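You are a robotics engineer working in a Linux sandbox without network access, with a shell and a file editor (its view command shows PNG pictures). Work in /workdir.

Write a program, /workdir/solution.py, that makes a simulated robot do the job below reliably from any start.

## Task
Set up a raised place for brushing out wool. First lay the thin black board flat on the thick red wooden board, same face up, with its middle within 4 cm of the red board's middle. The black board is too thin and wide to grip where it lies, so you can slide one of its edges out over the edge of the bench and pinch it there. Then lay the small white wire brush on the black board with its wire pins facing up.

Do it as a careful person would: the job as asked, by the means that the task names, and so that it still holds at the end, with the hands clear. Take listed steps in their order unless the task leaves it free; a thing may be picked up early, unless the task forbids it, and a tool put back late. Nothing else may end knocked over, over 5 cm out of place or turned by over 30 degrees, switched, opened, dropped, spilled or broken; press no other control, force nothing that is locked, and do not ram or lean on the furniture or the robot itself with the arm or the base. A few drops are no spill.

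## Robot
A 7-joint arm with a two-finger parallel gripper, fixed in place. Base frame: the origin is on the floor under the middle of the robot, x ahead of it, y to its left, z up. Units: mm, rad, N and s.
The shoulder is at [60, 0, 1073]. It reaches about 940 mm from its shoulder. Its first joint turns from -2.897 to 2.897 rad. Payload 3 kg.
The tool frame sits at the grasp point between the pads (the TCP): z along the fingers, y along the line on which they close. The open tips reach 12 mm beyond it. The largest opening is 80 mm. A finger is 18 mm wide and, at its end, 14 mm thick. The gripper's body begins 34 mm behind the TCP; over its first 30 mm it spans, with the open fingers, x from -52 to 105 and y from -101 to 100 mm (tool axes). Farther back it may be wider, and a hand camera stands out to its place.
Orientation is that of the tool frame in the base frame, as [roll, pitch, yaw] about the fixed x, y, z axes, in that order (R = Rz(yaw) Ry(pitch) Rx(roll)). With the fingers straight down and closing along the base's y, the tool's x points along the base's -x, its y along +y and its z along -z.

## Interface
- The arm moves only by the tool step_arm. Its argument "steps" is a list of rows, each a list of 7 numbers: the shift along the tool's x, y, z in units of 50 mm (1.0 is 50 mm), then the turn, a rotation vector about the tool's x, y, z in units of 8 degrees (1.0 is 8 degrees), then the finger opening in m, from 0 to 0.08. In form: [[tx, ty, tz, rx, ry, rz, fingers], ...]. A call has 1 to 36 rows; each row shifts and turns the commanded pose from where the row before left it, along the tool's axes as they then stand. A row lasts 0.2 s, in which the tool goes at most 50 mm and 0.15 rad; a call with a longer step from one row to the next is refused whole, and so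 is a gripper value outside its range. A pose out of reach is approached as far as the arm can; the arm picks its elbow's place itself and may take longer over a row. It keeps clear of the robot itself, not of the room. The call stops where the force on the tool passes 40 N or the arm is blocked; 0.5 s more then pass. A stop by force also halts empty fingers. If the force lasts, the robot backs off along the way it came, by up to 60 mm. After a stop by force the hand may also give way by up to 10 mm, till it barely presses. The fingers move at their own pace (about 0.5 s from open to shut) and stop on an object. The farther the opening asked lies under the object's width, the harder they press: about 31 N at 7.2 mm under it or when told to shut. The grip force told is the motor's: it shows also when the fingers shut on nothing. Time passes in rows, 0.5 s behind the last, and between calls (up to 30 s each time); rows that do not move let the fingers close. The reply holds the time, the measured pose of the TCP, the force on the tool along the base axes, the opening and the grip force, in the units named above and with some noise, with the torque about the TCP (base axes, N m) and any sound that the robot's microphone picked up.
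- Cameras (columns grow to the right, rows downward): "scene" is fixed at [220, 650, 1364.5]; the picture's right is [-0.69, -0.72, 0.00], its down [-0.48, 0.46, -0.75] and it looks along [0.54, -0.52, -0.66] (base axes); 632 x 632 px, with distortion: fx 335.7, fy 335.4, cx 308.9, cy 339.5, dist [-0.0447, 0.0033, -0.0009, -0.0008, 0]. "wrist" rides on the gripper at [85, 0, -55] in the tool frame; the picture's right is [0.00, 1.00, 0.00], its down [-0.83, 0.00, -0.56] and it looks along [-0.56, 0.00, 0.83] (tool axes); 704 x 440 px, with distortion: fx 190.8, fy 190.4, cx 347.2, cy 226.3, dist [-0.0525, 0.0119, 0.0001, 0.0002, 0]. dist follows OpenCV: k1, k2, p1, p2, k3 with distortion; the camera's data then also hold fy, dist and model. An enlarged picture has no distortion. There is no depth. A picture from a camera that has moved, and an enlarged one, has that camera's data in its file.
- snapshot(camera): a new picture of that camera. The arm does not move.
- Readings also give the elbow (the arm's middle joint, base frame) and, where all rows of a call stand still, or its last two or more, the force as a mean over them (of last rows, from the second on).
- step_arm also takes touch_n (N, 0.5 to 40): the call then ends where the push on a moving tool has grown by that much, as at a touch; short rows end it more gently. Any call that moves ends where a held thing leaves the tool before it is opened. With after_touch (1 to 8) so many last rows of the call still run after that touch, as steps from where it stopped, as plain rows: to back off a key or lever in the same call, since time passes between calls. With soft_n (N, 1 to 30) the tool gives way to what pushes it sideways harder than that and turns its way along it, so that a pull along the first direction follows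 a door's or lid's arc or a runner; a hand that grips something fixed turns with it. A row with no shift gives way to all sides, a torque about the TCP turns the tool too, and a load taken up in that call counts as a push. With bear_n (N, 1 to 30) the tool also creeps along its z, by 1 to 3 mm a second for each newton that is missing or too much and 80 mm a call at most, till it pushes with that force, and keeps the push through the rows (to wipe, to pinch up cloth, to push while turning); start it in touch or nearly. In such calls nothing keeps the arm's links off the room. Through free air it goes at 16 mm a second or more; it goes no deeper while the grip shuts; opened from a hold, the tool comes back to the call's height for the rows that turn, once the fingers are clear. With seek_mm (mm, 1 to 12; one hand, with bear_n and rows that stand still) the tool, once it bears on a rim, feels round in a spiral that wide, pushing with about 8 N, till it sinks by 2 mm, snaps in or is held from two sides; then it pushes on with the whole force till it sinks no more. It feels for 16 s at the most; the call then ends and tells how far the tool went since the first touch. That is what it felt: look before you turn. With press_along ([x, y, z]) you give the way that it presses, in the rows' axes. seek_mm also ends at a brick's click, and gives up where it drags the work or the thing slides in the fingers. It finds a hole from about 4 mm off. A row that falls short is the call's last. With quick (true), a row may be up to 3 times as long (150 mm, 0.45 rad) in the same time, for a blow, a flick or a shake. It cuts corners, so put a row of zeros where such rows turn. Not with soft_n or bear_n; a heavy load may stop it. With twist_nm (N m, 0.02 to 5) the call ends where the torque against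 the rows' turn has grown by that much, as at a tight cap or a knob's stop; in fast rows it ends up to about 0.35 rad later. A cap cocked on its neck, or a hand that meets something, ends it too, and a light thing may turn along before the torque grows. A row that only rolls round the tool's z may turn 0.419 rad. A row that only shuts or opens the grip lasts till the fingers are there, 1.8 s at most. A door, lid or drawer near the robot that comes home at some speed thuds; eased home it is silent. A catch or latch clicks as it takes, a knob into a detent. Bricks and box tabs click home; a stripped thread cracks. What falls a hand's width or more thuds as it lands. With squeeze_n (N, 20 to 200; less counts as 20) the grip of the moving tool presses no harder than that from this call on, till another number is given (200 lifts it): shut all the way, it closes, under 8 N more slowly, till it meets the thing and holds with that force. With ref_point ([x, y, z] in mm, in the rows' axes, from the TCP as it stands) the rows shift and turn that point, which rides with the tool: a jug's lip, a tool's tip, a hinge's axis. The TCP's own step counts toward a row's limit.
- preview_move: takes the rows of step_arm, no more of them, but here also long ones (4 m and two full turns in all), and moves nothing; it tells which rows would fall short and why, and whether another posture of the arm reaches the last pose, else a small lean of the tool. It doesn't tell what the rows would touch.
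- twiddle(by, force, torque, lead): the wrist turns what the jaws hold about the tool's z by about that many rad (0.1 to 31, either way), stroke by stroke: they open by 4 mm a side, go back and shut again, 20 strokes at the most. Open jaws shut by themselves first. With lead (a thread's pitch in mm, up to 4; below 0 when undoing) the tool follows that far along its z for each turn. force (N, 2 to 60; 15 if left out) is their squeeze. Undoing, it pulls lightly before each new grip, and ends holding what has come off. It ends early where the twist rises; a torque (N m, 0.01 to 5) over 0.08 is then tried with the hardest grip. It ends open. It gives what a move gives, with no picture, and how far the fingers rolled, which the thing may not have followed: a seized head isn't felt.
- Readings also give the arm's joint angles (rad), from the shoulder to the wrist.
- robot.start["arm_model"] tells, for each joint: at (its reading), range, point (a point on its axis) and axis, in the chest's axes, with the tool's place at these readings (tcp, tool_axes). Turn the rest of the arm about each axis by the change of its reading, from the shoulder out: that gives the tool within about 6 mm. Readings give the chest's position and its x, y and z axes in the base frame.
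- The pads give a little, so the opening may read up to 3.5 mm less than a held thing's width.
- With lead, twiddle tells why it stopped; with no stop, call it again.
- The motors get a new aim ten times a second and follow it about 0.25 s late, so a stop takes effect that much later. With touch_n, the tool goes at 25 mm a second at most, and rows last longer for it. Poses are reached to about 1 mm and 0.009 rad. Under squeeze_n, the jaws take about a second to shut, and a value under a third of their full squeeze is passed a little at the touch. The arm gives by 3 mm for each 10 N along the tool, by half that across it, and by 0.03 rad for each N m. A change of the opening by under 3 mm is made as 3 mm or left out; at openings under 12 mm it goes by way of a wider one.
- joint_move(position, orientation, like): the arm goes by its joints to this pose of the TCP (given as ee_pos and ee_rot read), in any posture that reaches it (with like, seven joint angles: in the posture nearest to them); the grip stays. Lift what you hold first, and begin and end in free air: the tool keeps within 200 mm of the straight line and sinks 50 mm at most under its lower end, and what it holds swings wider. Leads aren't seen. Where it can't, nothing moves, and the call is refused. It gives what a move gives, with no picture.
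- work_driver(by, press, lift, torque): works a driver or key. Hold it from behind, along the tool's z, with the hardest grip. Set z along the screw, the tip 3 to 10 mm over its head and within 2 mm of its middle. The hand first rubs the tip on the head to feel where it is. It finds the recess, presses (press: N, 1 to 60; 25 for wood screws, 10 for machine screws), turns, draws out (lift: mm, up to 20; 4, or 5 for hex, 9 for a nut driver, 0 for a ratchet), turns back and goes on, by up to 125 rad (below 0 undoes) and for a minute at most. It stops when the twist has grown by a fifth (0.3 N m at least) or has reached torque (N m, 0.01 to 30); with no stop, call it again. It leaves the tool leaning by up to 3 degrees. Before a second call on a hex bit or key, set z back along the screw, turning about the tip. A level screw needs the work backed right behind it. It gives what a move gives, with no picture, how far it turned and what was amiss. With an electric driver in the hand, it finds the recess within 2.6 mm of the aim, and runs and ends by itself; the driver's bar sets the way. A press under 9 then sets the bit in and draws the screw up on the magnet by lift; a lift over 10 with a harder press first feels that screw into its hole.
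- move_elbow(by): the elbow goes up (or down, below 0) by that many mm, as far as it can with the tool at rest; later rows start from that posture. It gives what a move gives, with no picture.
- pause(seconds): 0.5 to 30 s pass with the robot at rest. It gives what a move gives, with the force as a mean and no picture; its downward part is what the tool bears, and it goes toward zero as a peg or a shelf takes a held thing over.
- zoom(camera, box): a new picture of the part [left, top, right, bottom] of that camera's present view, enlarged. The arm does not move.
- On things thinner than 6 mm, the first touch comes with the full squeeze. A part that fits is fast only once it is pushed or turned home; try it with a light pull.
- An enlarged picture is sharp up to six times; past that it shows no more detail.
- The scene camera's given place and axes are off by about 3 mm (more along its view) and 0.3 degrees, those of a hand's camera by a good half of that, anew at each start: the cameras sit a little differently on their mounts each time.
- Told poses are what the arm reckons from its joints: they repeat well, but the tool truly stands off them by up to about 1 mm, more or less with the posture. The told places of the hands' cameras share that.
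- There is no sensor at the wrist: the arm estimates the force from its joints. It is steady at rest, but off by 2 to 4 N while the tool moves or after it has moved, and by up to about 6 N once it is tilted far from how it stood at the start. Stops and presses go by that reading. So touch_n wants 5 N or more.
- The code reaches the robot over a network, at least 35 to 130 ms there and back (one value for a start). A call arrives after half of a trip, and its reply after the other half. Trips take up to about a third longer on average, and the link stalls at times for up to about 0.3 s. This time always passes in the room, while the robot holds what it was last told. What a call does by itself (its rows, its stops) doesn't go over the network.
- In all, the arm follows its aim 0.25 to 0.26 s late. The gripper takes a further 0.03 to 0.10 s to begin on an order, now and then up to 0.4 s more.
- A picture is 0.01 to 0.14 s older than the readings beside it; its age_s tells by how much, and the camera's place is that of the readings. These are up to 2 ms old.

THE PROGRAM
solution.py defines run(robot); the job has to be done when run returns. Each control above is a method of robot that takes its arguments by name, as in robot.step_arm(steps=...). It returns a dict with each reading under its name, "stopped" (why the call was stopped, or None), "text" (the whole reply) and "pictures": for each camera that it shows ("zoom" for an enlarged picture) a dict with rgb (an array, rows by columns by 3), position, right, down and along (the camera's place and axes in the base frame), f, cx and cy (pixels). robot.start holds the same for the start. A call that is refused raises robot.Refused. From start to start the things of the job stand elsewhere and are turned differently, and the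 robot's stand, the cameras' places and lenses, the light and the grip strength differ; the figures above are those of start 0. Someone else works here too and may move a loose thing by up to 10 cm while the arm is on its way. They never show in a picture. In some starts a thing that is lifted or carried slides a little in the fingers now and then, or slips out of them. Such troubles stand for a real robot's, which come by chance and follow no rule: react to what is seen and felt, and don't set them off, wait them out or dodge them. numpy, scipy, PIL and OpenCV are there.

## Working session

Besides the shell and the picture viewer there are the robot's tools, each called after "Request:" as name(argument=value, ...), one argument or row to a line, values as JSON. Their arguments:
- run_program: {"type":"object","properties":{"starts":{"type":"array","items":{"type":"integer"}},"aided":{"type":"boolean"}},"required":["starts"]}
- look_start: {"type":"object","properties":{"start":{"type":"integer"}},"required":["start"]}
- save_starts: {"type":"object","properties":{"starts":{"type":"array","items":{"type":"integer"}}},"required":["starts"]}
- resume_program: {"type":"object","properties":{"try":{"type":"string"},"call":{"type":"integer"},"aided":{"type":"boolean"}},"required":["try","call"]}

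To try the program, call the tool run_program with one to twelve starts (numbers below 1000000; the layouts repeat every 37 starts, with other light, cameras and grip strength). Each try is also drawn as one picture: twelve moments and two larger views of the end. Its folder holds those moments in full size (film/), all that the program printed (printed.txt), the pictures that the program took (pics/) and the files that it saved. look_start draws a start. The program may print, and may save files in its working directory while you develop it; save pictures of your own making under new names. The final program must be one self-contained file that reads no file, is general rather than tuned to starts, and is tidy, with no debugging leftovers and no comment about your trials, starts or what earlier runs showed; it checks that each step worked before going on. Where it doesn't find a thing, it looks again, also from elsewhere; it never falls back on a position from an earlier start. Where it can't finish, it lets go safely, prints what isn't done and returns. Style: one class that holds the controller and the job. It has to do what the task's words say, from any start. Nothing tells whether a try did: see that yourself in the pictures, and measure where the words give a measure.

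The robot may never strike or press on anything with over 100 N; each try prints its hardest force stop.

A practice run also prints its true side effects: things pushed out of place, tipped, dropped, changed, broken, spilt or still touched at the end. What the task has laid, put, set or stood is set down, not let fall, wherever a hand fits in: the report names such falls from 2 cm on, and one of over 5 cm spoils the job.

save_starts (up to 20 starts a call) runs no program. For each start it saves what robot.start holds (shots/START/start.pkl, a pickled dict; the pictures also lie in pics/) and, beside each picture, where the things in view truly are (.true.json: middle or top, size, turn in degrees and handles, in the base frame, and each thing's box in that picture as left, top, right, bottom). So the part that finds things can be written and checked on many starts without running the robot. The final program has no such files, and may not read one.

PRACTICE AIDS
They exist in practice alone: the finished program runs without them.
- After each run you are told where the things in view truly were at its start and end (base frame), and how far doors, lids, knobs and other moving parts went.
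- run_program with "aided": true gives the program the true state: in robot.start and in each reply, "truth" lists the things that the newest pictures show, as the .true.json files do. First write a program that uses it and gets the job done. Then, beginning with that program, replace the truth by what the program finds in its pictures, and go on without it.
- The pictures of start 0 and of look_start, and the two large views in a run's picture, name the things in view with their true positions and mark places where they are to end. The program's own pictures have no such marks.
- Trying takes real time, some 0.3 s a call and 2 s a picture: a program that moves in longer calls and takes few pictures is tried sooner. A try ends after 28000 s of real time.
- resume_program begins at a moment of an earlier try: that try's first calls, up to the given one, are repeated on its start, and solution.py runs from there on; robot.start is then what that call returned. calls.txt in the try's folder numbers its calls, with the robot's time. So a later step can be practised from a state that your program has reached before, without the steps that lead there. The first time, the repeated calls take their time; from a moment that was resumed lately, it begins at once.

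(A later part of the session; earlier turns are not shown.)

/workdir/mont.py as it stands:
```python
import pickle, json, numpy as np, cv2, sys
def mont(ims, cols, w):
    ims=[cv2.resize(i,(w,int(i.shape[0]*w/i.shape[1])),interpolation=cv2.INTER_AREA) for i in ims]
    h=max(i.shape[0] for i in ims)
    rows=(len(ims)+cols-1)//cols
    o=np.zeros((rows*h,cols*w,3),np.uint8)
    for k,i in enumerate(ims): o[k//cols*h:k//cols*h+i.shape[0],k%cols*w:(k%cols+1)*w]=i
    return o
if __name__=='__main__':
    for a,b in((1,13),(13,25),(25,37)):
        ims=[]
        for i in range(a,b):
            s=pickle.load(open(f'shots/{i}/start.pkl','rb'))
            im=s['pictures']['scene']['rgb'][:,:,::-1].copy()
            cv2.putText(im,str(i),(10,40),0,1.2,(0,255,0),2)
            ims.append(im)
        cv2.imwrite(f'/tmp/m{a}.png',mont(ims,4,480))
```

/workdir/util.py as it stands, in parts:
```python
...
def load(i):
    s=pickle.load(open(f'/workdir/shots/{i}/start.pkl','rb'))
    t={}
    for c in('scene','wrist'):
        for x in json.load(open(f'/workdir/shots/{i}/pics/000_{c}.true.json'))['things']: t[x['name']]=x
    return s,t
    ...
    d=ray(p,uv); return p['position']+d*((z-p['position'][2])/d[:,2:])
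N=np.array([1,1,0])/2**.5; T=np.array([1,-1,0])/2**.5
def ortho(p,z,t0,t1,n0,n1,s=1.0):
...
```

View /tmp/o.png

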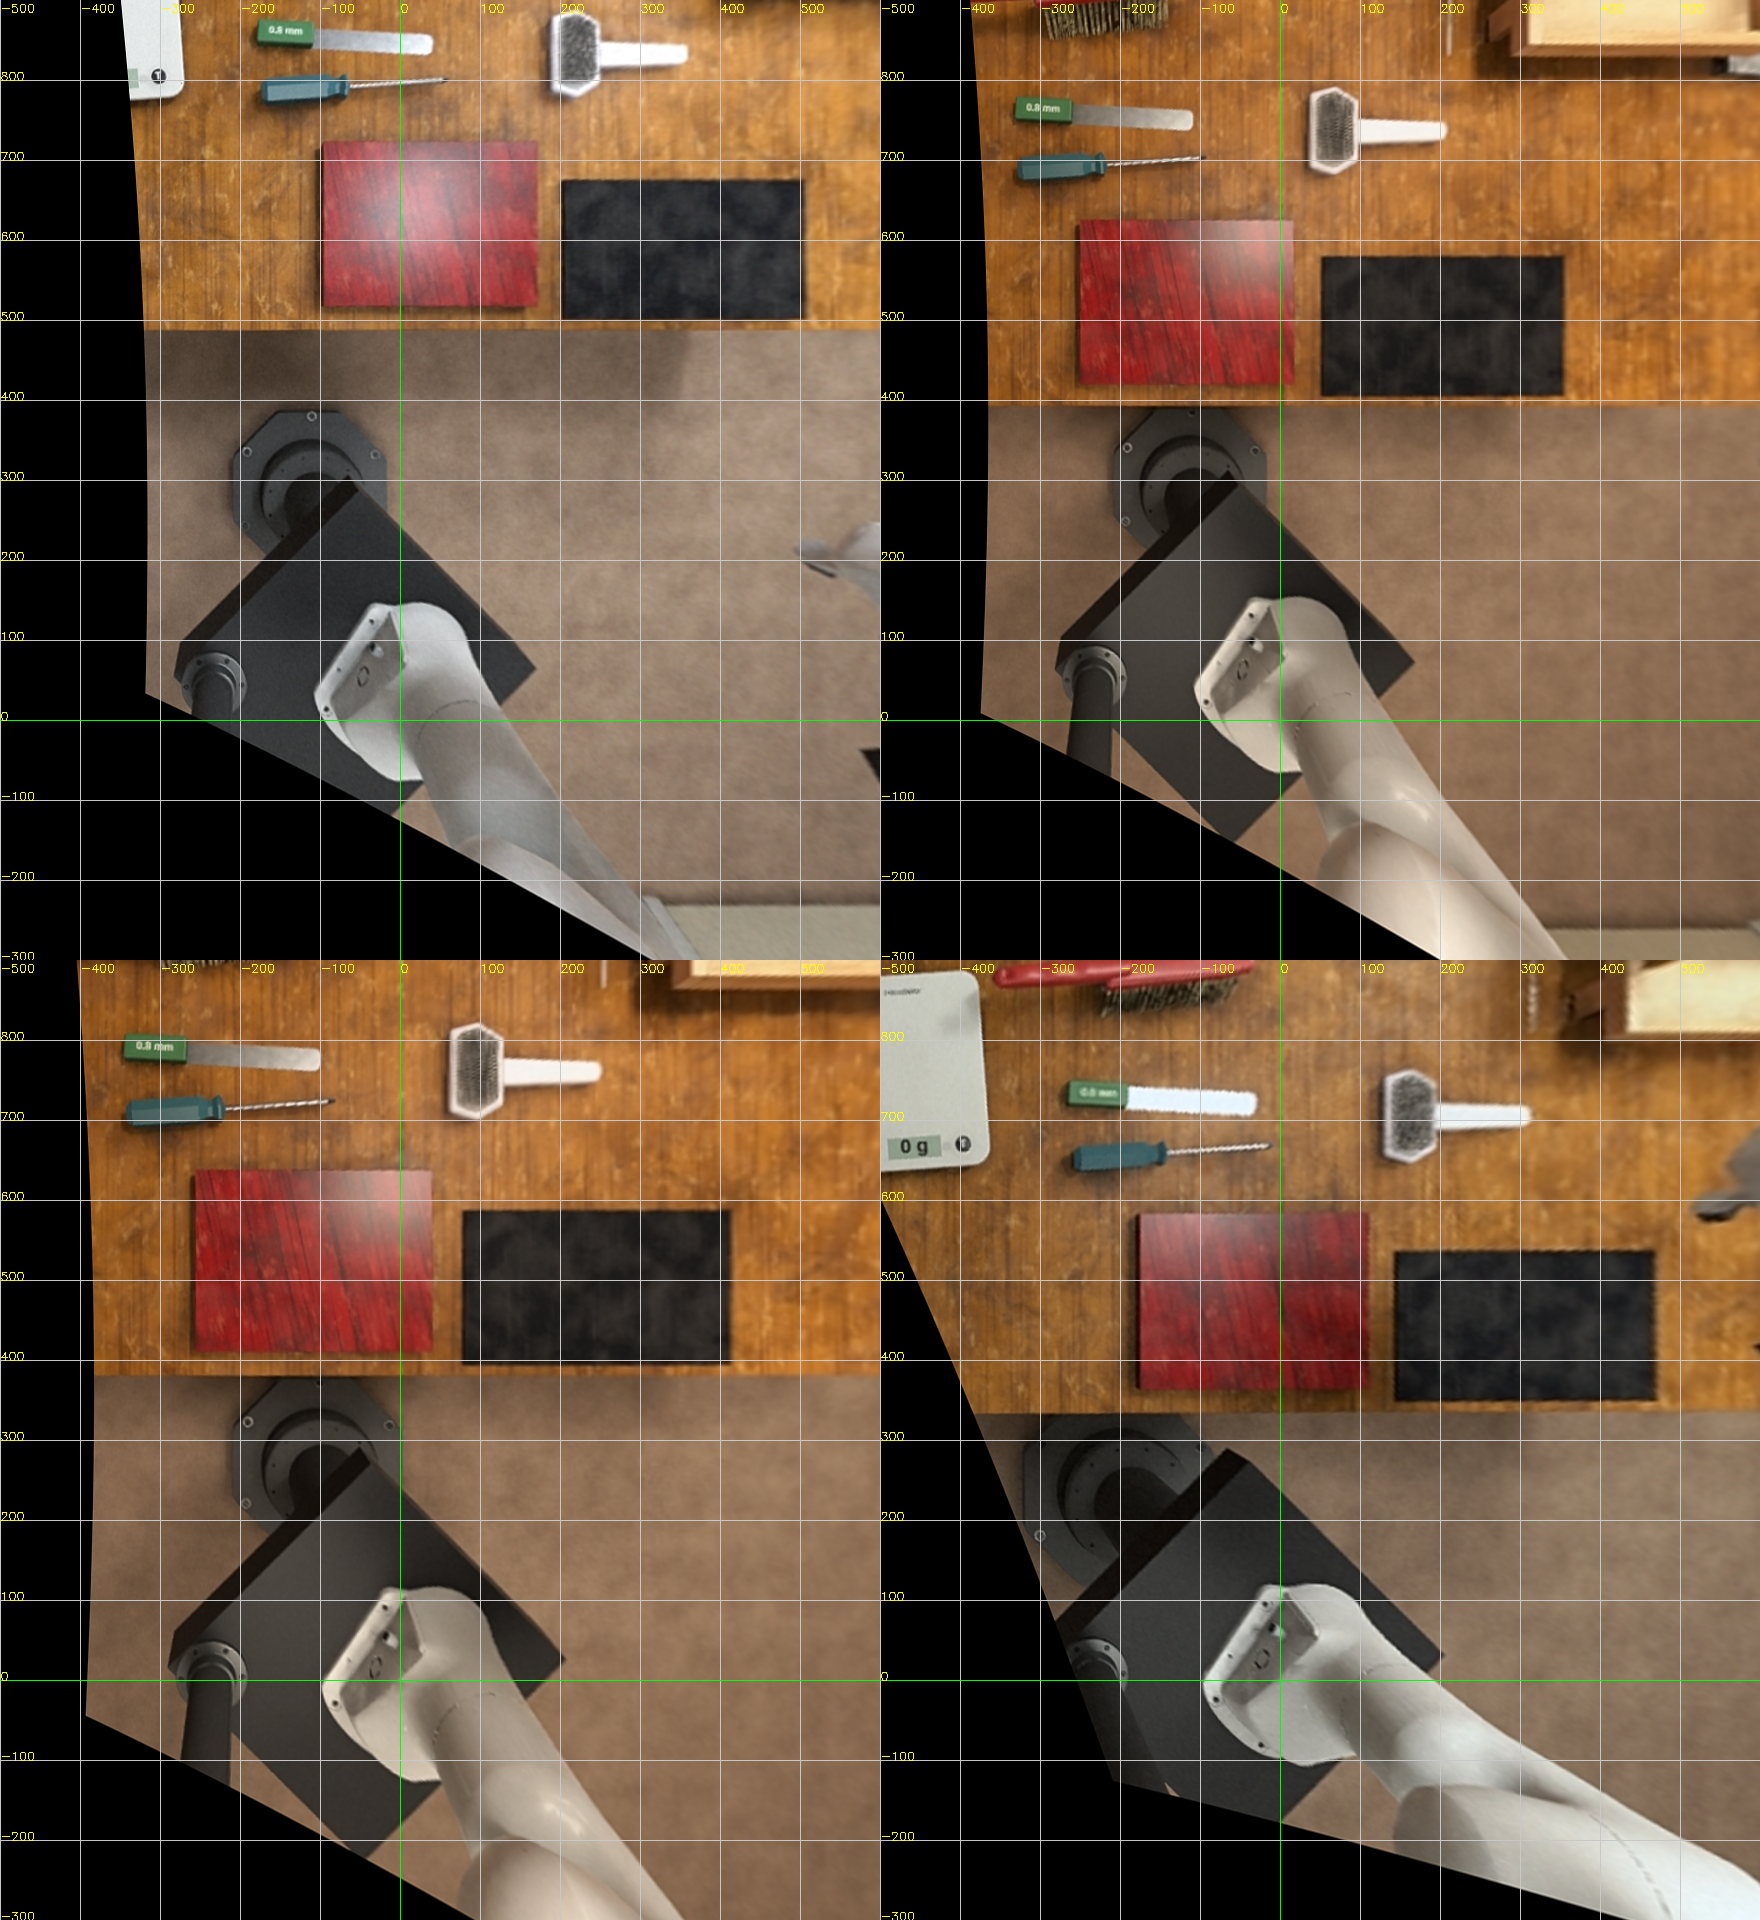

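```bash
cd /workdir && cat > kin.py <<'E'
import numpy as np, pickle
from scipy.spatial.transform import Rotation as Rot
from util import *
def mdh(a,d,al,th):
    ca,sa,c,s=np.cos(al),np.sin(al),np.cos(th),np.sin(th)
    return np.array([[c,-s,0,a],[s*ca,c*ca,-sa,-d*sa],[s*sa,c*sa,ca,d*ca],[0,0,0,1]])
h=np.pi/2
DH=[(0,333,0),(0,0,-h),(0,316,h),(82.5,0,h),(-82.5,384,-h),(0,0,h),(88,0,h)]
LO=np.array([-2.86234,-1.72788,-2.86234,0.10472,-2.86234,-0.57596,-3.64774]);HI=np.array([2.86234,1.72788,2.86234,3.03687,2.86234,3.12414,2.07694])
def topanda(q): return np.array([q[0],q[1],q[2],-q[3],q[4],np.pi-q[5],q[6]+np.pi/4])
SG=np.array([1,1,1,-1,1,-1,1])
def frames(q):
    qp=topanda(q); M=np.eye(4); M[:3,3]=[60,0,740]; F=[]
    for (a,d,al),th in zip(DH,qp):
        M=M@mdh(a,d,al,th); F.append(M)
    F.append(M@mdh(0,207,0,-np.pi/4+np.pi))
    return F
if __name__=='__main__':
    for i in (0,1,5):
        s,t=load(i); q=np.array(s['joint angles']); F=frames(q)
        print(F[-1].round(3), s['ee_pos'], Rot.from_euler('xyz',s['ee_rot']).as_matrix().round(3), F[3][:3,3], s['elbow'])
E
python3 kin.py
```

```text
[[-1.000000e+00  0.000000e+00  0.000000e+00  5.118340e+02]
 [ 0.000000e+00  1.000000e+00 -0.000000e+00 -5.516500e+01]
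 [-0.000000e+00 -0.000000e+00 -1.000000e+00  1.102079e+03]
 [ 0.000000e+00  0.000000e+00  0.000000e+00  1.000000e+00]] [511.7, -54.3, 1102.2] [[-1.    -0.002 -0.   ]
 [-0.002  1.     0.001]
 [-0.     0.001 -1.   ]] [ 4.45833634e+01 -1.10874706e+00  1.39922592e+03] [44.0, -0.8, 1398.9]
[[-1.000000e+00  1.000000e-03 -1.000000e-03  1.688770e+02]
 [ 1.000000e-03  1.000000e+00 -0.000000e+00  4.840870e+02]
 [ 1.000000e-03 -0.000000e+00 -1.000000e+00  1.101764e+03]
 [ 0.000000e+00  0.000000e+00  0.000000e+00  1.000000e+00]] [168.3, 484.0, 1102.0] [[-1.    -0.    -0.   ]
 [-0.     1.     0.001]
 [ 0.     0.001 -1.   ]] [  65.31050434   25.35040546 1398.56321274] [65.0, 24.9, 1399.0]
[[-1.000000e+00 -2.000000e-03  1.000000e-03  4.433010e+02]
 [-2.000000e-03  1.000000e+00 -1.000000e-03 -1.979290e+02]
 [-1.000000e-03 -1.000000e-03 -1.000000e+00  1.052103e+03]
 [ 0.000000e+00  0.000000e+00  0.000000e+00  1.000000e+00]] [442.8, -198.3, 1051.9] [[-1.     0.001 -0.   ]
 [ 0.001  1.    -0.001]
 [ 0.    -0.001 -1.   ]] [  16.41828825  -35.66719475 1394.69976005] [16.0, -36.0, 1394.8]
```

```bash
cd /workdir && cat >> kin.py <<'E'

def vm(a,d,al,th):
    th=np.asarray(th,float); M=np.zeros(th.shape+(4,4))
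    ca,sa,c,s=np.cos(al),np.sin(al),np.cos(th),np.sin(th)
    M[...,0,0]=c;M[...,0,1]=-s;M[...,0,3]=a
    M[...,1,0]=s*ca;M[...,1,1]=c*ca;M[...,1,2]=-sa;M[...,1,3]=-d*sa
    M[...,2,0]=s*sa;M[...,2,1]=c*sa;M[...,2,2]=ca;M[...,2,3]=d*ca;M[...,3,3]=1
    return M
OFF=np.array([0,0,0,0,0,np.pi,np.pi/4])
TOOL=mdh(0,207,0,3*np.pi/4)
def vframes(Q):
    Qp=Q*SG+OFF; M=np.eye(4); M[:3,3]=[60,0,740]; F=[]
    for k,(a,d,al) in enumerate(DH):
        M=M@vm(a,d,al,Qp[...,k]); F.append(M)
    F.append(M@TOOL); return F
S=np.array([60,0,1073.])
def ik(p,R,n=120):
    Tt=np.eye(4);Tt[:3,:3]=R;Tt[:3,3]=p
    q7=np.linspace(LO[6],HI[6],n)+OFF[6]
    T6=Tt@np.linalg.inv(TOOL)@np.linalg.inv(vm(*DH[6],q7))
    v=np.einsum('nji,nj->ni',T6[:,:3,:3],S-T6[:,:3,3]); L=np.linalg.norm(v,axis=1)
    l1,l2=np.hypot(316,82.5),np.hypot(384,82.5)
    with np.errstate(invalid='ignore'):
        q4=np.arctan2(316,82.5)+np.arctan2(384,82.5)+np.arccos((l1*l1+l2*l2-L*L)/(2*l1*l2))-2*np.pi
        T35=vm(*DH[3],q4)@vm(*DH[4],0*q4)
        u=np.einsum('nji,nj->ni',T35[:,:3,:3],np.array([0,0,-316.])-T35[:,:3,3])
        out=[]
        for sg in(1,-1):
            q6=np.arctan2(v[:,0],v[:,1])+sg*np.arccos(u[:,2]/np.hypot(v[:,0],v[:,1]))
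            w=np.einsum('nij,nj->ni',vm(*DH[5],q6)[:,:3,:3],v)
            q5=np.arctan2(u[:,1],u[:,0])-np.arctan2(w[:,1],w[:,0])
            R3=T6[:,:3,:3]@(vm(*DH[3],q4)@vm(*DH[4],q5)@vm(*DH[5],q6))[:,:3,:3].transpose(0,2,1)
            for s2 in(1,-1):
                q2=s2*np.arccos(R3[:,2,2]); q1=np.arctan2(s2*R3[:,1,2],s2*R3[:,0,2]); q3=np.arctan2(s2*R3[:,2,1],-s2*R3[:,2,0])
                Q=(np.stack([q1,q2,q3,q4,q5,q6,q7],1)-OFF)*SG
                mid=(LO+HI)/2; Q=(Q-mid+np.pi)%(2*np.pi)-np.pi+mid
                out.append(Q)
    Q=np.concatenate(out); return Q[np.all((Q>=LO)&(Q<=HI),1)]
# spheres: frame index, centre, radius
SP=[]
def cap(f,a,b,r,n):
    for s in np.linspace(0,1,n): SP.append((f,np.array(a)*(1-s)+np.array(b)*s,r))
cap(1,(0,0,-60),(0,0,60),62,3)
cap(2,(0,0,-220),(0,0,-70),62,3)
cap(3,(0,0,-60),(0,0,60),62,3)
cap(4,(0,0,-310),(0,0,-210),60,3)
cap(4,(0,80,-200),(0,80,-60),30,4)
cap(4,(0,60,0),(0,60,0),55,1)
cap(5,(0,0,-30),(0,0,10),52,2)
cap(6,(0,0,-40),(0,0,80),47,4)
cap(7,(0,-72,-68),(0,72,-68),34,5)
cap(7,(85,-15,-62),(85,15,-62),24,2)
SF=np.array([s[0] for s in SP]);SC=np.array([s[1] for s in SP],float);SR=np.array([s[2] for s in SP],float)
def spheres(Q):
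    F=np.stack(vframes(Q),-3)[...,SF,:,:]
    return np.einsum('...ij,...j->...i',F[...,:3,:3],SC)+F[...,:3,3]
def clear(Q,edge):
    P=spheres(Q)
    def box(d): return np.linalg.norm(np.maximum(d,0),axis=-1)+np.minimum(d.max(-1),0)
    bench=box(np.stack([edge-P@N,P[...,2]-800],-1))-SR
    plate=box(np.stack([abs(P[...,0])-163,abs(P[...,1]-50)-177,abs(P[...,2]-720)-20],-1))-SR
    col=np.linalg.norm(P-np.stack([60+0*P[...,0],0*P[...,0],np.clip(P[...,2],740,1073)],-1),axis=-1)-75-SR
    pole=np.hypot(P[...,0]+160,P[...,1]-173)-30-SR
    arm=SF<7
    up=np.linalg.norm(P[...,SF>=5,None,:]-P[...,None,SF<=2,:],axis=-1)-SR[SF>=5][:,None]-SR[SF<=2]
    fo=np.linalg.norm(P[...,SF>=7,None,:]-P[...,None,SF==4,:],axis=-1)-SR[SF>=7][:,None]-SR[SF==4]
    return np.stack([bench[...,arm].min(-1),plate.min(-1),col[...,SF>=4].min(-1),pole.min(-1),up.min((-1,-2)),fo.min((-1,-2))],-1)
def level(psi,roll):
    z=np.cos(psi)*N-np.sin(psi)*T; y=np.array([0,0,roll*1.]); return np.stack([np.cross(y,z),y,z],1)
E
cat > an1.py <<'E'
from kin import *
np.set_printoptions(linewidth=200,suppress=True,precision=2)
q=np.array([.3,-.5,.4,2,.7,1,-.4]); F=frames(q)[-1]; Q=ik(F[:3,3],F[:3,:3]); print(len(Q),abs(vframes(Q)[-1]-F).max())
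for roll in(1,-1):
  print('roll',roll,'camera toward t:',level(0,roll)[:,0]@T)
  for edge in(340,390,440,490,540):
    print(' edge',edge)
    for psi in(0,15,30,45,60):
        o=''
        for t in range(-150,451,50):
            Q=ik(N*(edge-15)+T*t+[0,0,815],level(np.radians(psi),roll))
            if len(Q)==0: o+='    -'; continue
            c=clear(Q,edge).min(-1); m=np.minimum(Q-LO,HI-Q).min(-1)
            sc=np.minimum(c,m*200); o+=f'{sc.max():5.0f}'
        print(f'  psi {psi:3d}',o)
print('         '+''.join(f'{t:5d}' for t in range(-150,451,50)))
E
python3 an1.py
```

```text
72 5.684341886080801e-13
roll 1 camera toward t: -0.9999999999999998
 edge 340
  psi   0    27   -8  -31  -67  -86  -54   -9   35   54   68   65   62   60
  psi  15    14  -32  -70  -73  -38    7   35   53   66   63   61   59   57
  psi  30   -25  -51  -47  -16   26   38   55   66   63   62   60   58   57
  psi  45   -13  -28   -2   31   38   56   59   59   59   59   59   59   58
  psi  60     9  -18   15   33   33   33   33   33   33   33   33   33   33
 edge 390
  psi   0    28   27   -2  -26  -36  -19   15   55   69   71   66   62   60
  psi  15    28    0  -24  -26   -4   32   50   65   65   62   60   59   57
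  psi  30    15   -2    1   22   43   53   66   63   62   60   59   57   56
  psi  45    28   18   33   38   56   59   59   59   59   59   59   58   58
  psi  60    33   31   33   33   33   33   33   33   33   33   33   33   33
 edge 440
  psi   0    28   28   28   20   14   25   51   76   81   75   70   63   61
  psi  15    28   28   25   24   39   66   72   71   66   62   60   58   56
  psi  30    28   28   37   56   66   71   66   63   61   59   58   56   56
  psi  45    34   53   54   57   59   59   59   59   59   58   57   57   58
  psi  60    33   33   33   33   33   33   33   33   33   33   33   33   33
 edge 490
  psi   0    38   28   28   28   35   55   81   84   81   79   71   66   61
  psi  15    28   28   29   43   66   83   80   75   68   63   60   58   56
  psi  30    28   37   58   79   79   71   66   62   60   58   57   56   55
  psi  45    53   59   59   59   59   59   59   59   58   57   56   57   57
  psi  60    33   33   33   33   33   33   33   33   33   33   33   33   33
 edge 540
  psi   0    60   38   28   35   55   81   86   84   81   79   73   68   62
  psi  15    36   29   43   66   85   83   80   75   68   63   60   58   56
  psi  30    38   58   79   79   79   71   65   62   59   58   56   55   55
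  psi  45    59   59   59   59   59   59   59   58   56   56   56   57   57
  psi  60    33   33   33   33   33   33   33   33   33   33   33   33   33
roll -1 camera toward t: 0.9999999999999998
 edge 340
  psi   0    27   -8  -31  -67  -86  -54   -9   35   53   68   65   61   59
  psi  15    10  -32  -70  -73  -38    7   36   51   65   63   60   59   48
  psi  30   -25  -51  -47  -16   25   39   56   65   64   61   60   58   38
  psi  45   -13  -28   -2   31   43   59   59   59   59   59   59   59   48
  psi  60     9  -18   15   33   33   33   33   33   33   33   33   33   33
 edge 390
  psi   0    28   27   -2  -26  -36  -19   15   55   70   72   67   63   60
  psi  15    28    0  -24  -26   -4   32   51   65   65   63   60   58   38
  psi  30    15   -2    1   22   44   51   67   64   61   60   58   48   29
  psi  45    28   18   33   49   59   59   59   59   59   59   58   48   29
  psi  60    33   31   33   33   33   33   33   33   33   33   33   33   29
 edge 440
  psi   0    28   28   28   20   14   25   51   69   74   74   68   64   60
  psi  15    28   28   25   24   39   64   71   72   67   63   60   58   38
  psi  30    28   28   37   58   67   70   65   63   60   59   48   38   19
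  psi  45    34   53   59   59   59   59   59   59   59   58   48   29   10
  psi  60    33   33   33   33   33   33   33   33   33   33   33   29   11
 edge 490
  psi   0    38   28   28   28   35   55   70   74   74   74   72   65   61
  psi  15    28   28   29   43   66   73   74   74   67   63   60   58   38
  psi  30    28   37   58   73   74   72   65   63   60   58   38   29   10
  psi  45    53   59   59   59   59   59   59   59   58   38   29   10   10
  psi  60    33   33   33   33   33   33   33   33   33   33   29   12   10
 edge 540
  psi   0    60   38   28   35   55   69   73   74   74   74   74   67   63
  psi  15    36   29   43   66   74   74   74   74   68   64   60   48   29
  psi  30    38   58   74   74   74   72   65   61   59   48   29   19    0
  psi  45    59   59   59   59   59   59   59   48   38   29   10   10   10
  psi  60    33   33   33   33   33   33   33   33   29   19   10   10   10
          -150 -100  -50    0   50  100  150  200  250  300  350  400  450
```

```bash
cd /workdir && mkdir -p exp && cat > exp/base.py <<'E'
import numpy as np, cv2, time
from scipy.spatial.transform import Rotation as Rot
np.set_printoptions(linewidth=200,suppress=True,precision=3)
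E
python3 - <<'E'
k=open('/workdir/kin.py').read()
k=k.replace("from util import *","N=np.array([1,1,0])/2**.5; T=np.array([1,-1,0])/2**.5")
a=k.index("if __name__"); b=k.index("def vm(")
open('/workdir/exp/base.py','a').write(k[:a]+k[b:]+'''
UP=np.array([0,0,1.])
def down(x): 
    z=-UP; return np.stack([x,np.cross(z,x),z],1)
class B:
    def __init__(s,robot):
        s.r=robot; s.take(robot.start); s.gap=0.08; s.tr={}
        s.take(robot.start)
    def take(s,o,tag=''):
        s.o=o; s.p=np.array(o['ee_pos']); s.R=Rot.from_euler('xyz',o['ee_rot']).as_matrix(); s.q=np.array(o['joint angles'])
        if hasattr(s,'tr'):
            t=o.get('truth') or []
            if isinstance(t,dict): t=t.get('things',[])
            for x in t: s.tr[x['name']]=x
        print(tag,'t',o['time_s'],'tnz',np.array([s.p@T,s.p@N,s.p[2]]),'F',o['force'],'M',o['torque'],'gap',o['finger_gap'],o['finger_force'],'q',s.q,o['stopped'],list(o.get('pictures',{})))
        return o
    def move(s,p=None,R=None,gap=None,v=40,w=0.14,hold=0,tag='move',**kw):
        p=s.p if p is None else np.array(p,float); R=s.R if R is None else R
        if gap is not None: s.gap=gap
        rv=Rot.from_matrix(s.R.T@R).as_rotvec()
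        n=max(1,int(np.ceil(max(np.linalg.norm(p-s.p)/v,np.linalg.norm(rv)/w))))
        rows=[]
        for i in range(n):
            Ri=s.R@Rot.from_rotvec(rv*i/n).as_matrix()
            rows.append([*(Ri.T@(p-s.p)/n/50),*(np.degrees(rv)/n/8),s.gap])
        rows+=[[0]*6+[s.gap]]*hold
        for i in range(0,len(rows),36):
            o=s.take(s.r.step_arm(steps=[[float(x) for x in r] for r in rows[i:i+36]],**kw),tag)
            if o['stopped']: break
        return o
    def jm(s,p,R,like=None):
        kw={} if like is None else dict(like=[float(x) for x in like])
        return s.take(s.r.joint_move(position=[float(x) for x in p],orientation=Rot.from_matrix(R).as_euler('xyz').tolist(),**kw),'jm')
    def snap(s,c): return s.take(s.r.snapshot(camera=c),'snap')
    def zoom_at(s,P,half=50):
        c=s.r.start['pictures']['scene']; d=P-c['position']; z=d@c['along']
        u=c['cx']+c['f']*(d@c['right'])/z; v=c['cy']+c['f']*(d@c['down'])/z
        u=np.clip(u,half,632-half);v=np.clip(v,half,632-half)
        return s.take(s.r.zoom(camera='scene',box=[int(u-half),int(v-half),int(u+half),int(v+half)]),'zoom')
''')
E
cat > exp/e1.py <<'E'
def run(robot):
    b=B(robot)
    print(robot.start.keys(), robot.start.get('truth'))
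    bl=np.array(b.tr['black sorting board']['centre']); edge=bl@N-100; tb=bl@T
    P=lambda t,n,z: T*t+N*n+UP*z
    o=b.move(P(tb-150,edge+150,1050),down(-N)); print(o['text'])
    b.snap('wrist')
    b.move(P(tb,edge+215,900))
    b.snap('wrist')
    b.move(P(tb,edge+210,830))
    o=b.move(P(tb,edge+210,800),v=5,touch_n=6); print(o['text'])
    b.take(robot.pause(seconds=0.5),'pause')
    b.move(P(tb,edge+210,814))
    b.zoom_at(b.p)
    b.move(P(tb,edge+187.5+9-60,814),v=10)
    b.zoom_at(b.p)
    b.move(b.p+N*5+UP*150)
    b.snap('wrist'); print(b.tr['black sorting board'])
    bl=np.array(b.tr['black sorting board']['centre'])
    R=level(0,1); near=bl@N-87.5
    Q=ik(P(bl@T,near+18,803),R); c=np.minimum(clear(Q,edge).min(-1),np.minimum(Q-LO,HI-Q).min(-1)*200)
    good=Q[c>c.max()-10]; like=good[np.argmin(np.abs(good-b.q).sum(1))]; print(like,c.max())
    o=b.jm(P(bl@T+40,near-30,900),R,like); print(o['text'])
    b.move(P(bl@T,near-30,803),R,gap=0.04)
    b.snap('wrist')
    b.move(P(bl@T,near+18,803),R,v=10)
    b.zoom_at(b.p); b.snap('wrist')
    b.take(robot.pause(seconds=1),'pause')
    b.move(gap=0,hold=3)
    b.take(robot.pause(seconds=1),'pause')
    b.move(b.p+UP*35,v=5)
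    b.take(robot.pause(seconds=1),'pause')
    b.zoom_at(b.p+N*60,80); b.snap('wrist'); print(b.tr['black sorting board'])
    b.take(robot.pause(seconds=5),'pause')
    b.snap('wrist'); print(b.tr['black sorting board'])
E
cat exp/base.py exp/e1.py > solution.py
```

```text
(no output)
```

Request:
run_program(
  starts=[0],
  aided=true,
)

```text
start 0: the program crashed; ended at 3 s after 2 calls; force stops 0; side effects: none; picture: runs/003_start0/film.png
truly, at the start (base frame, mm): black sorting board middle [665.0, 170.0, 803.0], turned -45.0 degrees; red wooden board middle [459.0, 417.0, 809.0], turned 45.0 degrees; wire slicker brush middle [774.0, 400.0, 812.0], turned 45.0 degrees
truly, at the end (base frame, mm): black sorting board middle [665.0, 170.0, 803.0], turned -45.0 degrees; red wooden board middle [459.0, 417.0, 809.0], turned 45.0 degrees; wire slicker brush middle [774.0, 400.0, 812.0], turned 45.0 degrees; cross-tip screwdriver middle [515.0, 600.0, 813.0], turned -41.0 degrees
truly, parts that move: card drawer slides from 0 (shut) to 300 (open) mm: 0 at the start, 0 to 0 on the way, 0 at the end
 t 0.0 tnz [ 400.222  323.431 1102.2  ] F [0.0, 0.0, 0.0] M [0.0, 0.0, 0.0] gap 80.1 0.0 q [-0.089 -0.302 -0.03   2.316 -0.01   1.127 -0.113] None ['scene', 'wrist']
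 t 0.0 tnz [ 400.222  323.431 1102.2  ] F [0.0, 0.0, 0.0] M [0.0, 0.0, 0.0] gap 80.1 0.0 q [-0.089 -0.302 -0.03   2.316 -0.01   1.127 -0.113] None ['scene', 'wrist']
dict_keys(['stopped', 'text', 'time_s', 'ee_pos', 'ee_rot', 'force', 'torque', 'finger_gap', 'finger_force', 'joint angles', 'elbow', 'chest position', 'chest axes', 'truth', 'pictures', 'arm_model']) [{'name': 'black sorting board', 'centre': [665.0, 170.0, 803.0], 'size': [300.0, 175.0, 6.0], 'yaw': -45.0, 'tilt': 0, 'foot_top_z': [800.0, 806.0]}, {'name': 'red wooden board', 'centre': [459.0, 417.0, 809.0], 'size': [200.0, 260.0, 18.0], 'yaw': 45.0, 'tilt': 0, 'foot_top_z': [800.0, 818.0]}, {'name': 'wire slicker brush', 'centre': [774.0, 400.0, 812.0], 'size': [108.0, 170.0, 25.0], 'yaw': 45.0, 'tilt': 0, 'foot_top_z': [800.0, 825.0]}]
move t 2.9 tnz [ 200.041  640.427 1050.4  ] F [0.5, -0.3, -0.4] M [0.17, 0.05, 0.18] gap 80.1 0.0 q [ 0.26   0.241  0.293  1.819 -0.079  1.098 -0.204] None []
time_s: 2.9
ee_pos: [594.3, 311.4, 1050.4]
ee_rot: [3.141, -0.005, -2.356]
force: [0.5, -0.3, -0.4]
torque: [0.17, 0.05, 0.18]
finger_gap: 80.1
finger_force: 0.0
joint angles: [0.26, 0.241, 0.293, 1.819, -0.079, 1.098, -0.204]
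elbow: [201.0, 61.8, 1361.1]
joints allow a turn about the tool's z of: [2.269, -3.491]
chest position: [-0.1, -0.2, 1073.2]
chest axes: [[1.0, 0.0001, 0.0], [-0.0001, 1.0, 0.0], [0.0, 0.0, 1.0]]
Traceback (most recent call last):
  File "solution.py", line 134, in run
    b.snap('wrist')
    ~~~~~~^^^^^^^^^
  File "solution.py", line 122, in snap
    def snap(s,c): return s.take(s.r.snapshot(camera=c),'snap')
                          ~~~~~~^^^^^^^^^^^^^^^^^^^^^^^^^^^^^^^
  File "solution.py", line 98, in take
    s.o=o; s.p=np.array(o['ee_pos']); s.R=Rot.from_euler('xyz',o['ee_rot']).as_matrix(); s.q=np.array(o['joint angles'])
                        ~^^^^^^^^^^
KeyError: 'ee_pos'
```

```bash
cd /workdir && python3 - <<'E'
k=open('exp/base.py').read()
k=k.replace("""        s.o=o; s.p=np.array(o['ee_pos']); s.R""","""        if 'ee_pos' in o: s.o=o; s.p=np.array(o['ee_pos']); s.R""")
k=k.replace("""        print(tag,'t',""","""        if 'ee_pos' not in o: print(tag,o['text'][:200]); return o
        print(tag,'t',""")
open('exp/base.py','w').write(k)
E
cat exp/base.py exp/e1.py > solution.py
```

```text
(no output)
```

Request:
run_program(
  starts=[0],
  aided=true,
)

```text
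start 0: the program ran to its end; ended at 36 s after 28 calls; force stops 0; side effects: black board is still touched; picture: runs/004_start0/film.png
truly, at the start (base frame, mm): black sorting board middle [665.0, 170.0, 803.0], turned -45.0 degrees; red wooden board middle [459.0, 417.0, 809.0], turned 45.0 degrees; wire slicker brush middle [774.0, 400.0, 812.0], turned 45.0 degrees
truly, at the end (base frame, mm): black sorting board middle [622.0, 128.0, 837.0], turned -45.0 degrees; red wooden board middle [459.0, 417.0, 809.0], turned 45.0 degrees; wire slicker brush middle [774.0, 400.0, 812.0], turned 45.0 degrees; card drawer middle [771.0, 192.0, 695.0], slid to 0.0 (shut 0.0, open 300.0)
truly, parts that move: card drawer slides from 0 (shut) to 300 (open) mm: 0 at the start, 0 to 0 on the way, 0 at the end; small drum turns from 0 (shut) to 360 (open) degrees: 0 at the start, 0 to 0 on the way, 0 at the end; pulley side front block screw turns from 0 (shut) to 360 (open) degrees: -0 at the start, -0 to -0 on the way, -0 at the end; front cap screw turns from 0 (shut) to 360 (open) degrees: -0 at the start, -0 to -0 on the way, -0 at the end
0.468  0.222  1.712 -0.117  0.974 -0.407] None []
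snap taken
{'name': 'black sorting board', 'centre': [622.0, 128.0, 803.0], 'size': [300.0, 175.0, 6.0], 'yaw': -45.0, 'tilt': 0, 'foot_top_z': [800.0, 806.0]}
[-0.415  0.692  0.214  2.39   2.102  1.418 -1.579] 71.29909194400477
jm t 17.8 tnz [389.192 412.385 900.2  ] F [-0.2, -2.3, 1.6] M [-0.13, 0.24, -0.1] gap 80.1 0.0 q [-0.597  0.386  0.265  2.515  1.972  1.379 -1.375] None []
time_s: 17.8
ee_pos: [566.8, 16.4, 900.2]
ee_rot: [1.571, -0.003, 2.358]
force: [-0.2, -2.3, 1.6]
torque: [-0.13, 0.24, -0.1]
finger_gap: 80.1
finger_force: 0.0
joint angles: [-0.597, 0.386, 0.265, 2.515, 1.972, 1.379, -1.375]
elbow: [232.0, -90.1, 1335.9]
chest position: [-0.2, -0.2, 1073.2]
chest axes: [[1.0, 0.0, 0.0], [0.0, 1.0, 0.0], [0.0, 0.0, 1.0]]
move t 19.1 tnz [349.594 413.375 802.1  ] F [0.0, -1.9, 0.3] M [-0.13, 0.0, 0.16] gap 39.9 0.0 q [-0.588  0.686  0.258  2.452  1.969  1.417 -1.614] None []
snap taken
move t 20.9 tnz [349.099 460.963 803.9  ] F [0.8, -0.4, 1.8] M [-0.22, 0.09, -0.01] gap 39.9 0.0 q [-0.527  0.709  0.314  2.388  2.073  1.356 -1.614] None []
zoom 6.27 times; it has an f, cx and cy of its own
snap taken
pause t 22.9 tnz [349.099 460.821 804.   ] F [1.2, -0.7, 1.6] M [-0.21, 0.09, 0.02] gap 39.9 0.0 q [-0.527  0.707  0.314  2.388  2.073  1.356 -1.614] None []
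move t 24.6 tnz [349.099 460.821 803.8  ] F [1.6, -0.6, 1.5] M [-0.11, 0.14, 0.04] gap 6.0 30.5 q [-0.527  0.709  0.316  2.388  2.073  1.354 -1.611] None []
pause t 26.2 tnz [349.099 460.821 803.8  ] F [1.7, -0.6, 1.5] M [-0.09, 0.15, 0.06] gap 6.0 31.0 q [-0.527  0.709  0.316  2.388  2.073  1.354 -1.611] None []
move t 28.3 tnz [349.099 460.963 837.9  ] F [1.2, -0.4, -3.0] M [-0.17, 0.12, 0.03] gap 6.0 30.6 q [-0.538  0.595  0.34   2.447  2.096  1.339 -1.562] None []
pause t 29.9 tnz [349.169 460.892 837.9  ] F [1.4, -0.5, -3.0] M [-0.16, 0.12, 0.05] gap 6.0 31.0 q [-0.538  0.595  0.34   2.447  2.096  1.339 -1.562] None []
zoom 3.91 times; it has an f, cx and cy of its own
snap taken
{'name': 'black sorting board', 'centre': [623.0, 128.0, 837.0], 'size': [300.0, 175.0, 6.0], 'yaw': -45.0, 'tilt': 1, 'foot_top_z': [833.0, 842.0]}
pause t 35.9 tnz [349.169 460.892 837.9  ] F [1.3, -0.6, -2.9] M [-0.17, 0.13, 0.04] gap 6.0 31.0 q [-0.538  0.595  0.34   2.447  2.096  1.339 -1.562] None []
snap taken
{'name': 'black sorting board', 'centre': [622.0, 128.0, 837.0], 'size': [300.0, 175.0, 6.0], 'yaw': -45.0, 'tilt': 1, 'foot_top_z': [833.0, 842.0]}
```

View /workdir/runs/004_start0/film.png

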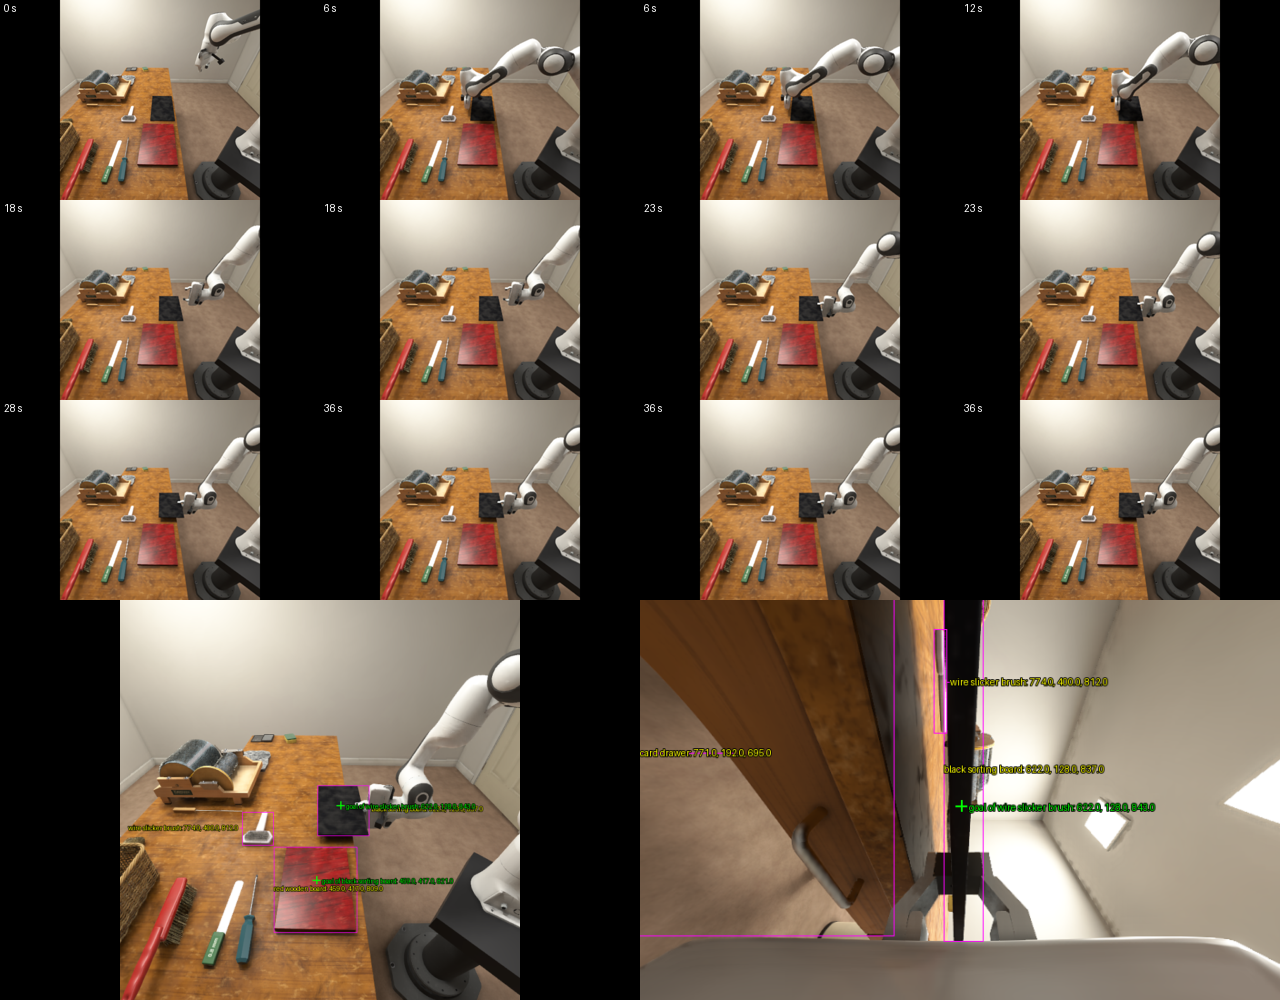

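```bash
cd /workdir && ls runs/004_start0 runs/004_start0/pics runs/004_start0/film; sed -n 16,45p runs/004_start0/printed.txt | cut -c1-220; cat runs/004_start0/calls.txt | cut -c1-150
```

```text
runs/004_start0:
calls.txt
film
film.png
pics
printed.txt
solution.py

runs/004_start0/film:
00_0s.png
01_6s.png
02_6s.png
03_12s.png
04_18s.png
05_18s.png
06_23s.png
07_23s.png
08_28s.png
09_36s.png
10_36s.png
11_36s.png

runs/004_start0/pics:
000_scene.json
000_scene.png
000_wrist.json
000_wrist.png
002_wrist.json
002_wrist.png
004_wrist.json
004_wrist.png
010_zoom.json
010_zoom.png
013_zoom.json
013_zoom.png
015_wrist.json
015_wrist.png
019_wrist.json
019_wrist.png
021_zoom.json
021_zoom.png
022_wrist.json
022_wrist.png
030_zoom.json
030_zoom.png
031_wrist.json
031_wrist.png
034_wrist.json
034_wrist.png
chest axes: [[1.0, 0.0, 0.0], [0.0, 1.0, 0.0], [0.0, 0.0, 1.0]]
snap taken
move t 4.7 tnz [350.796 704.773 900.6  ] F [-1.7, -0.3, 0.5] M [0.04, 0.08, -0.02] gap 80.1 0.2 q [ 0.201  0.761  0.197  1.395 -0.159  1.    -0.353] None []
snap taken
move t 5.9 tnz [350.371 700.814 830.   ] F [0.0, -1.0, 0.6] M [0.07, -0.01, -0.06] gap 80.1 0.0 q [ 0.208  0.857  0.18   1.422 -0.175  0.876 -0.344] None []
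move t 7.9 tnz [350.796 700.106 812.4  ] F [-0.1, -1.4, 0.4] M [0.13, 0.13, -0.03] gap 79.8 0.1 q [ 0.211  0.887  0.175  1.414 -0.18   0.853 -0.342] stopped in row 6: the force on the tool changed by as much as was asked
time_s: 7.9
ee_pos: [743.1, 247.0, 812.4]
ee_rot: [-3.142, 0.002, -2.359]
force: [-0.1, -1.4, 0.4]
torque: [0.13, 0.13, -0.03]
finger_gap: 79.8
finger_force: 0.1
joint angles: [0.211, 0.887, 0.175, 1.414, -0.18, 0.853, -0.342]
elbow: [347.2, 75.9, 1210.0]
joints allow a turn about the tool's z of: [2.793, -3.665]
chest position: [-0.1, -0.2, 1073.2]
chest axes: [[1.0, 0.0, 0.0], [0.0, 1.0, 0.0], [0.0, 0.0, 1.0]]
stopped in row 6: the force on the tool changed by as much as was asked; the commanded pose now lies on the row's line, as far along as the tool got
pause t 9.1 tnz [350.866 700.177 812.4  ] F [0.5, -1.4, -0.2] M [0.14, 0.14, -0.02] gap 80.1 0.0 q [ 0.211  0.887  0.176  1.415 -0.178  0.853 -0.342] None []
move t 9.9 tnz [349.735 700.177 813.6  ] F [0.1, -0.8, -1.0] M [0.19, 0.05, -0.09] gap 80.1 0.1 q [ 0.211  0.883  0.176  1.419 -0.178  0.853 -0.342] None []
zoom 6.29 times; it has an f, cx and cy of its own
move t 12.3 tnz [350.442 627.204 814.9  ] F [-0.1, -0.2, -1.3] M [0.29, 0.29, -0.12] gap 80.1 0.2 q [ 0.134  0.696  0.18   1.761 -0.176  0.696 -0.374] None []
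zoom 6.30 times; it has an f, cx and cy of its own
move t 13.9 tnz [350.301 632.153 964.1  ] F [-0.1, -1.1, -1.3] M [0.19, 0.13, 0.1] gap 80.1 0.2 q [ 0.11   0.468  0.222  1.712 -0.117  0.974 -0.407] None []
snap taken
{'name': 'black sorting board', 'centre': [622.0, 128.0, 803.0], 'size': [300.0, 175.0, 6.0], 'yaw': -45.0, 'tilt': 0, 'foot_top_z': [800.0, 806.0]}
[-0.415  0.692  0.214  2.39   2.102  1.418 -1.579] 71.29909194400477
jm t 17.8 tnz [389.192 412.385 900.2  ] F [-0.2, -2.3, 1.6] M [-0.13, 0.24, -0.1] gap 80.1 0.0 q [-0.597  0.386  0.265  2.515  1.972  1.379 -1.375] None []
time_s: 17.8
1 2.6 s step_arm
2 2.8 s snapshot
3 4.7 s step_arm
4 4.8 s snapshot
5 5.9 s step_arm
6 7.9 s step_arm
7 9.1 s pause
8 9.9 s step_arm
9 10.1 s zoom
10 12.3 s step_arm
11 12.5 s zoom
12 13.9 s step_arm
13 14.1 s snapshot
14 17.8 s joint_move
15 19.1 s step_arm
16 19.2 s snapshot
17 20.9 s step_arm
18 21.1 s zoom
19 21.2 s snapshot
20 22.9 s pause
21 24.6 s step_arm
22 26.2 s pause
23 28.3 s step_arm
24 29.9 s pause
25 30.1 s zoom
26 30.3 s snapshot
27 35.9 s pause
28 36.1 s snapshot
```

```bash
cd /workdir && cat > mm.py <<'E'
import sys,cv2
from mont import mont
cols=int(sys.argv[1]); w=int(sys.argv[2])
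ims=[]
for f in sys.argv[3:]:
    im=cv2.imread(f); cv2.putText(im,'/'.join(f.split('/')[-3:]),(5,14),0,.45,(0,255,0),1); ims.append(im)
cv2.imwrite('/tmp/m.png',mont(ims,cols,w))
E
P=runs/004_start0/pics; python3 mm.py 3 640 $P/010_zoom.png $P/021_zoom.png $P/030_zoom.png $P/002_wrist.png $P/004_wrist.png $P/015_wrist.png $P/019_wrist.png $P/022_wrist.png $P/031_wrist.png; cat $P/010_zoom.json
```

```text
{"position": [220.0, 650.0, 1364.5], "right": [-0.693, -0.7209, 0.0], "down": [-0.4755, 0.457, -0.7517], "along": [0.5419, -0.5209, -0.6595], "f": 2111.8, "cx": 498.1, "cy": 363.1, "age_s": 0.073}
```

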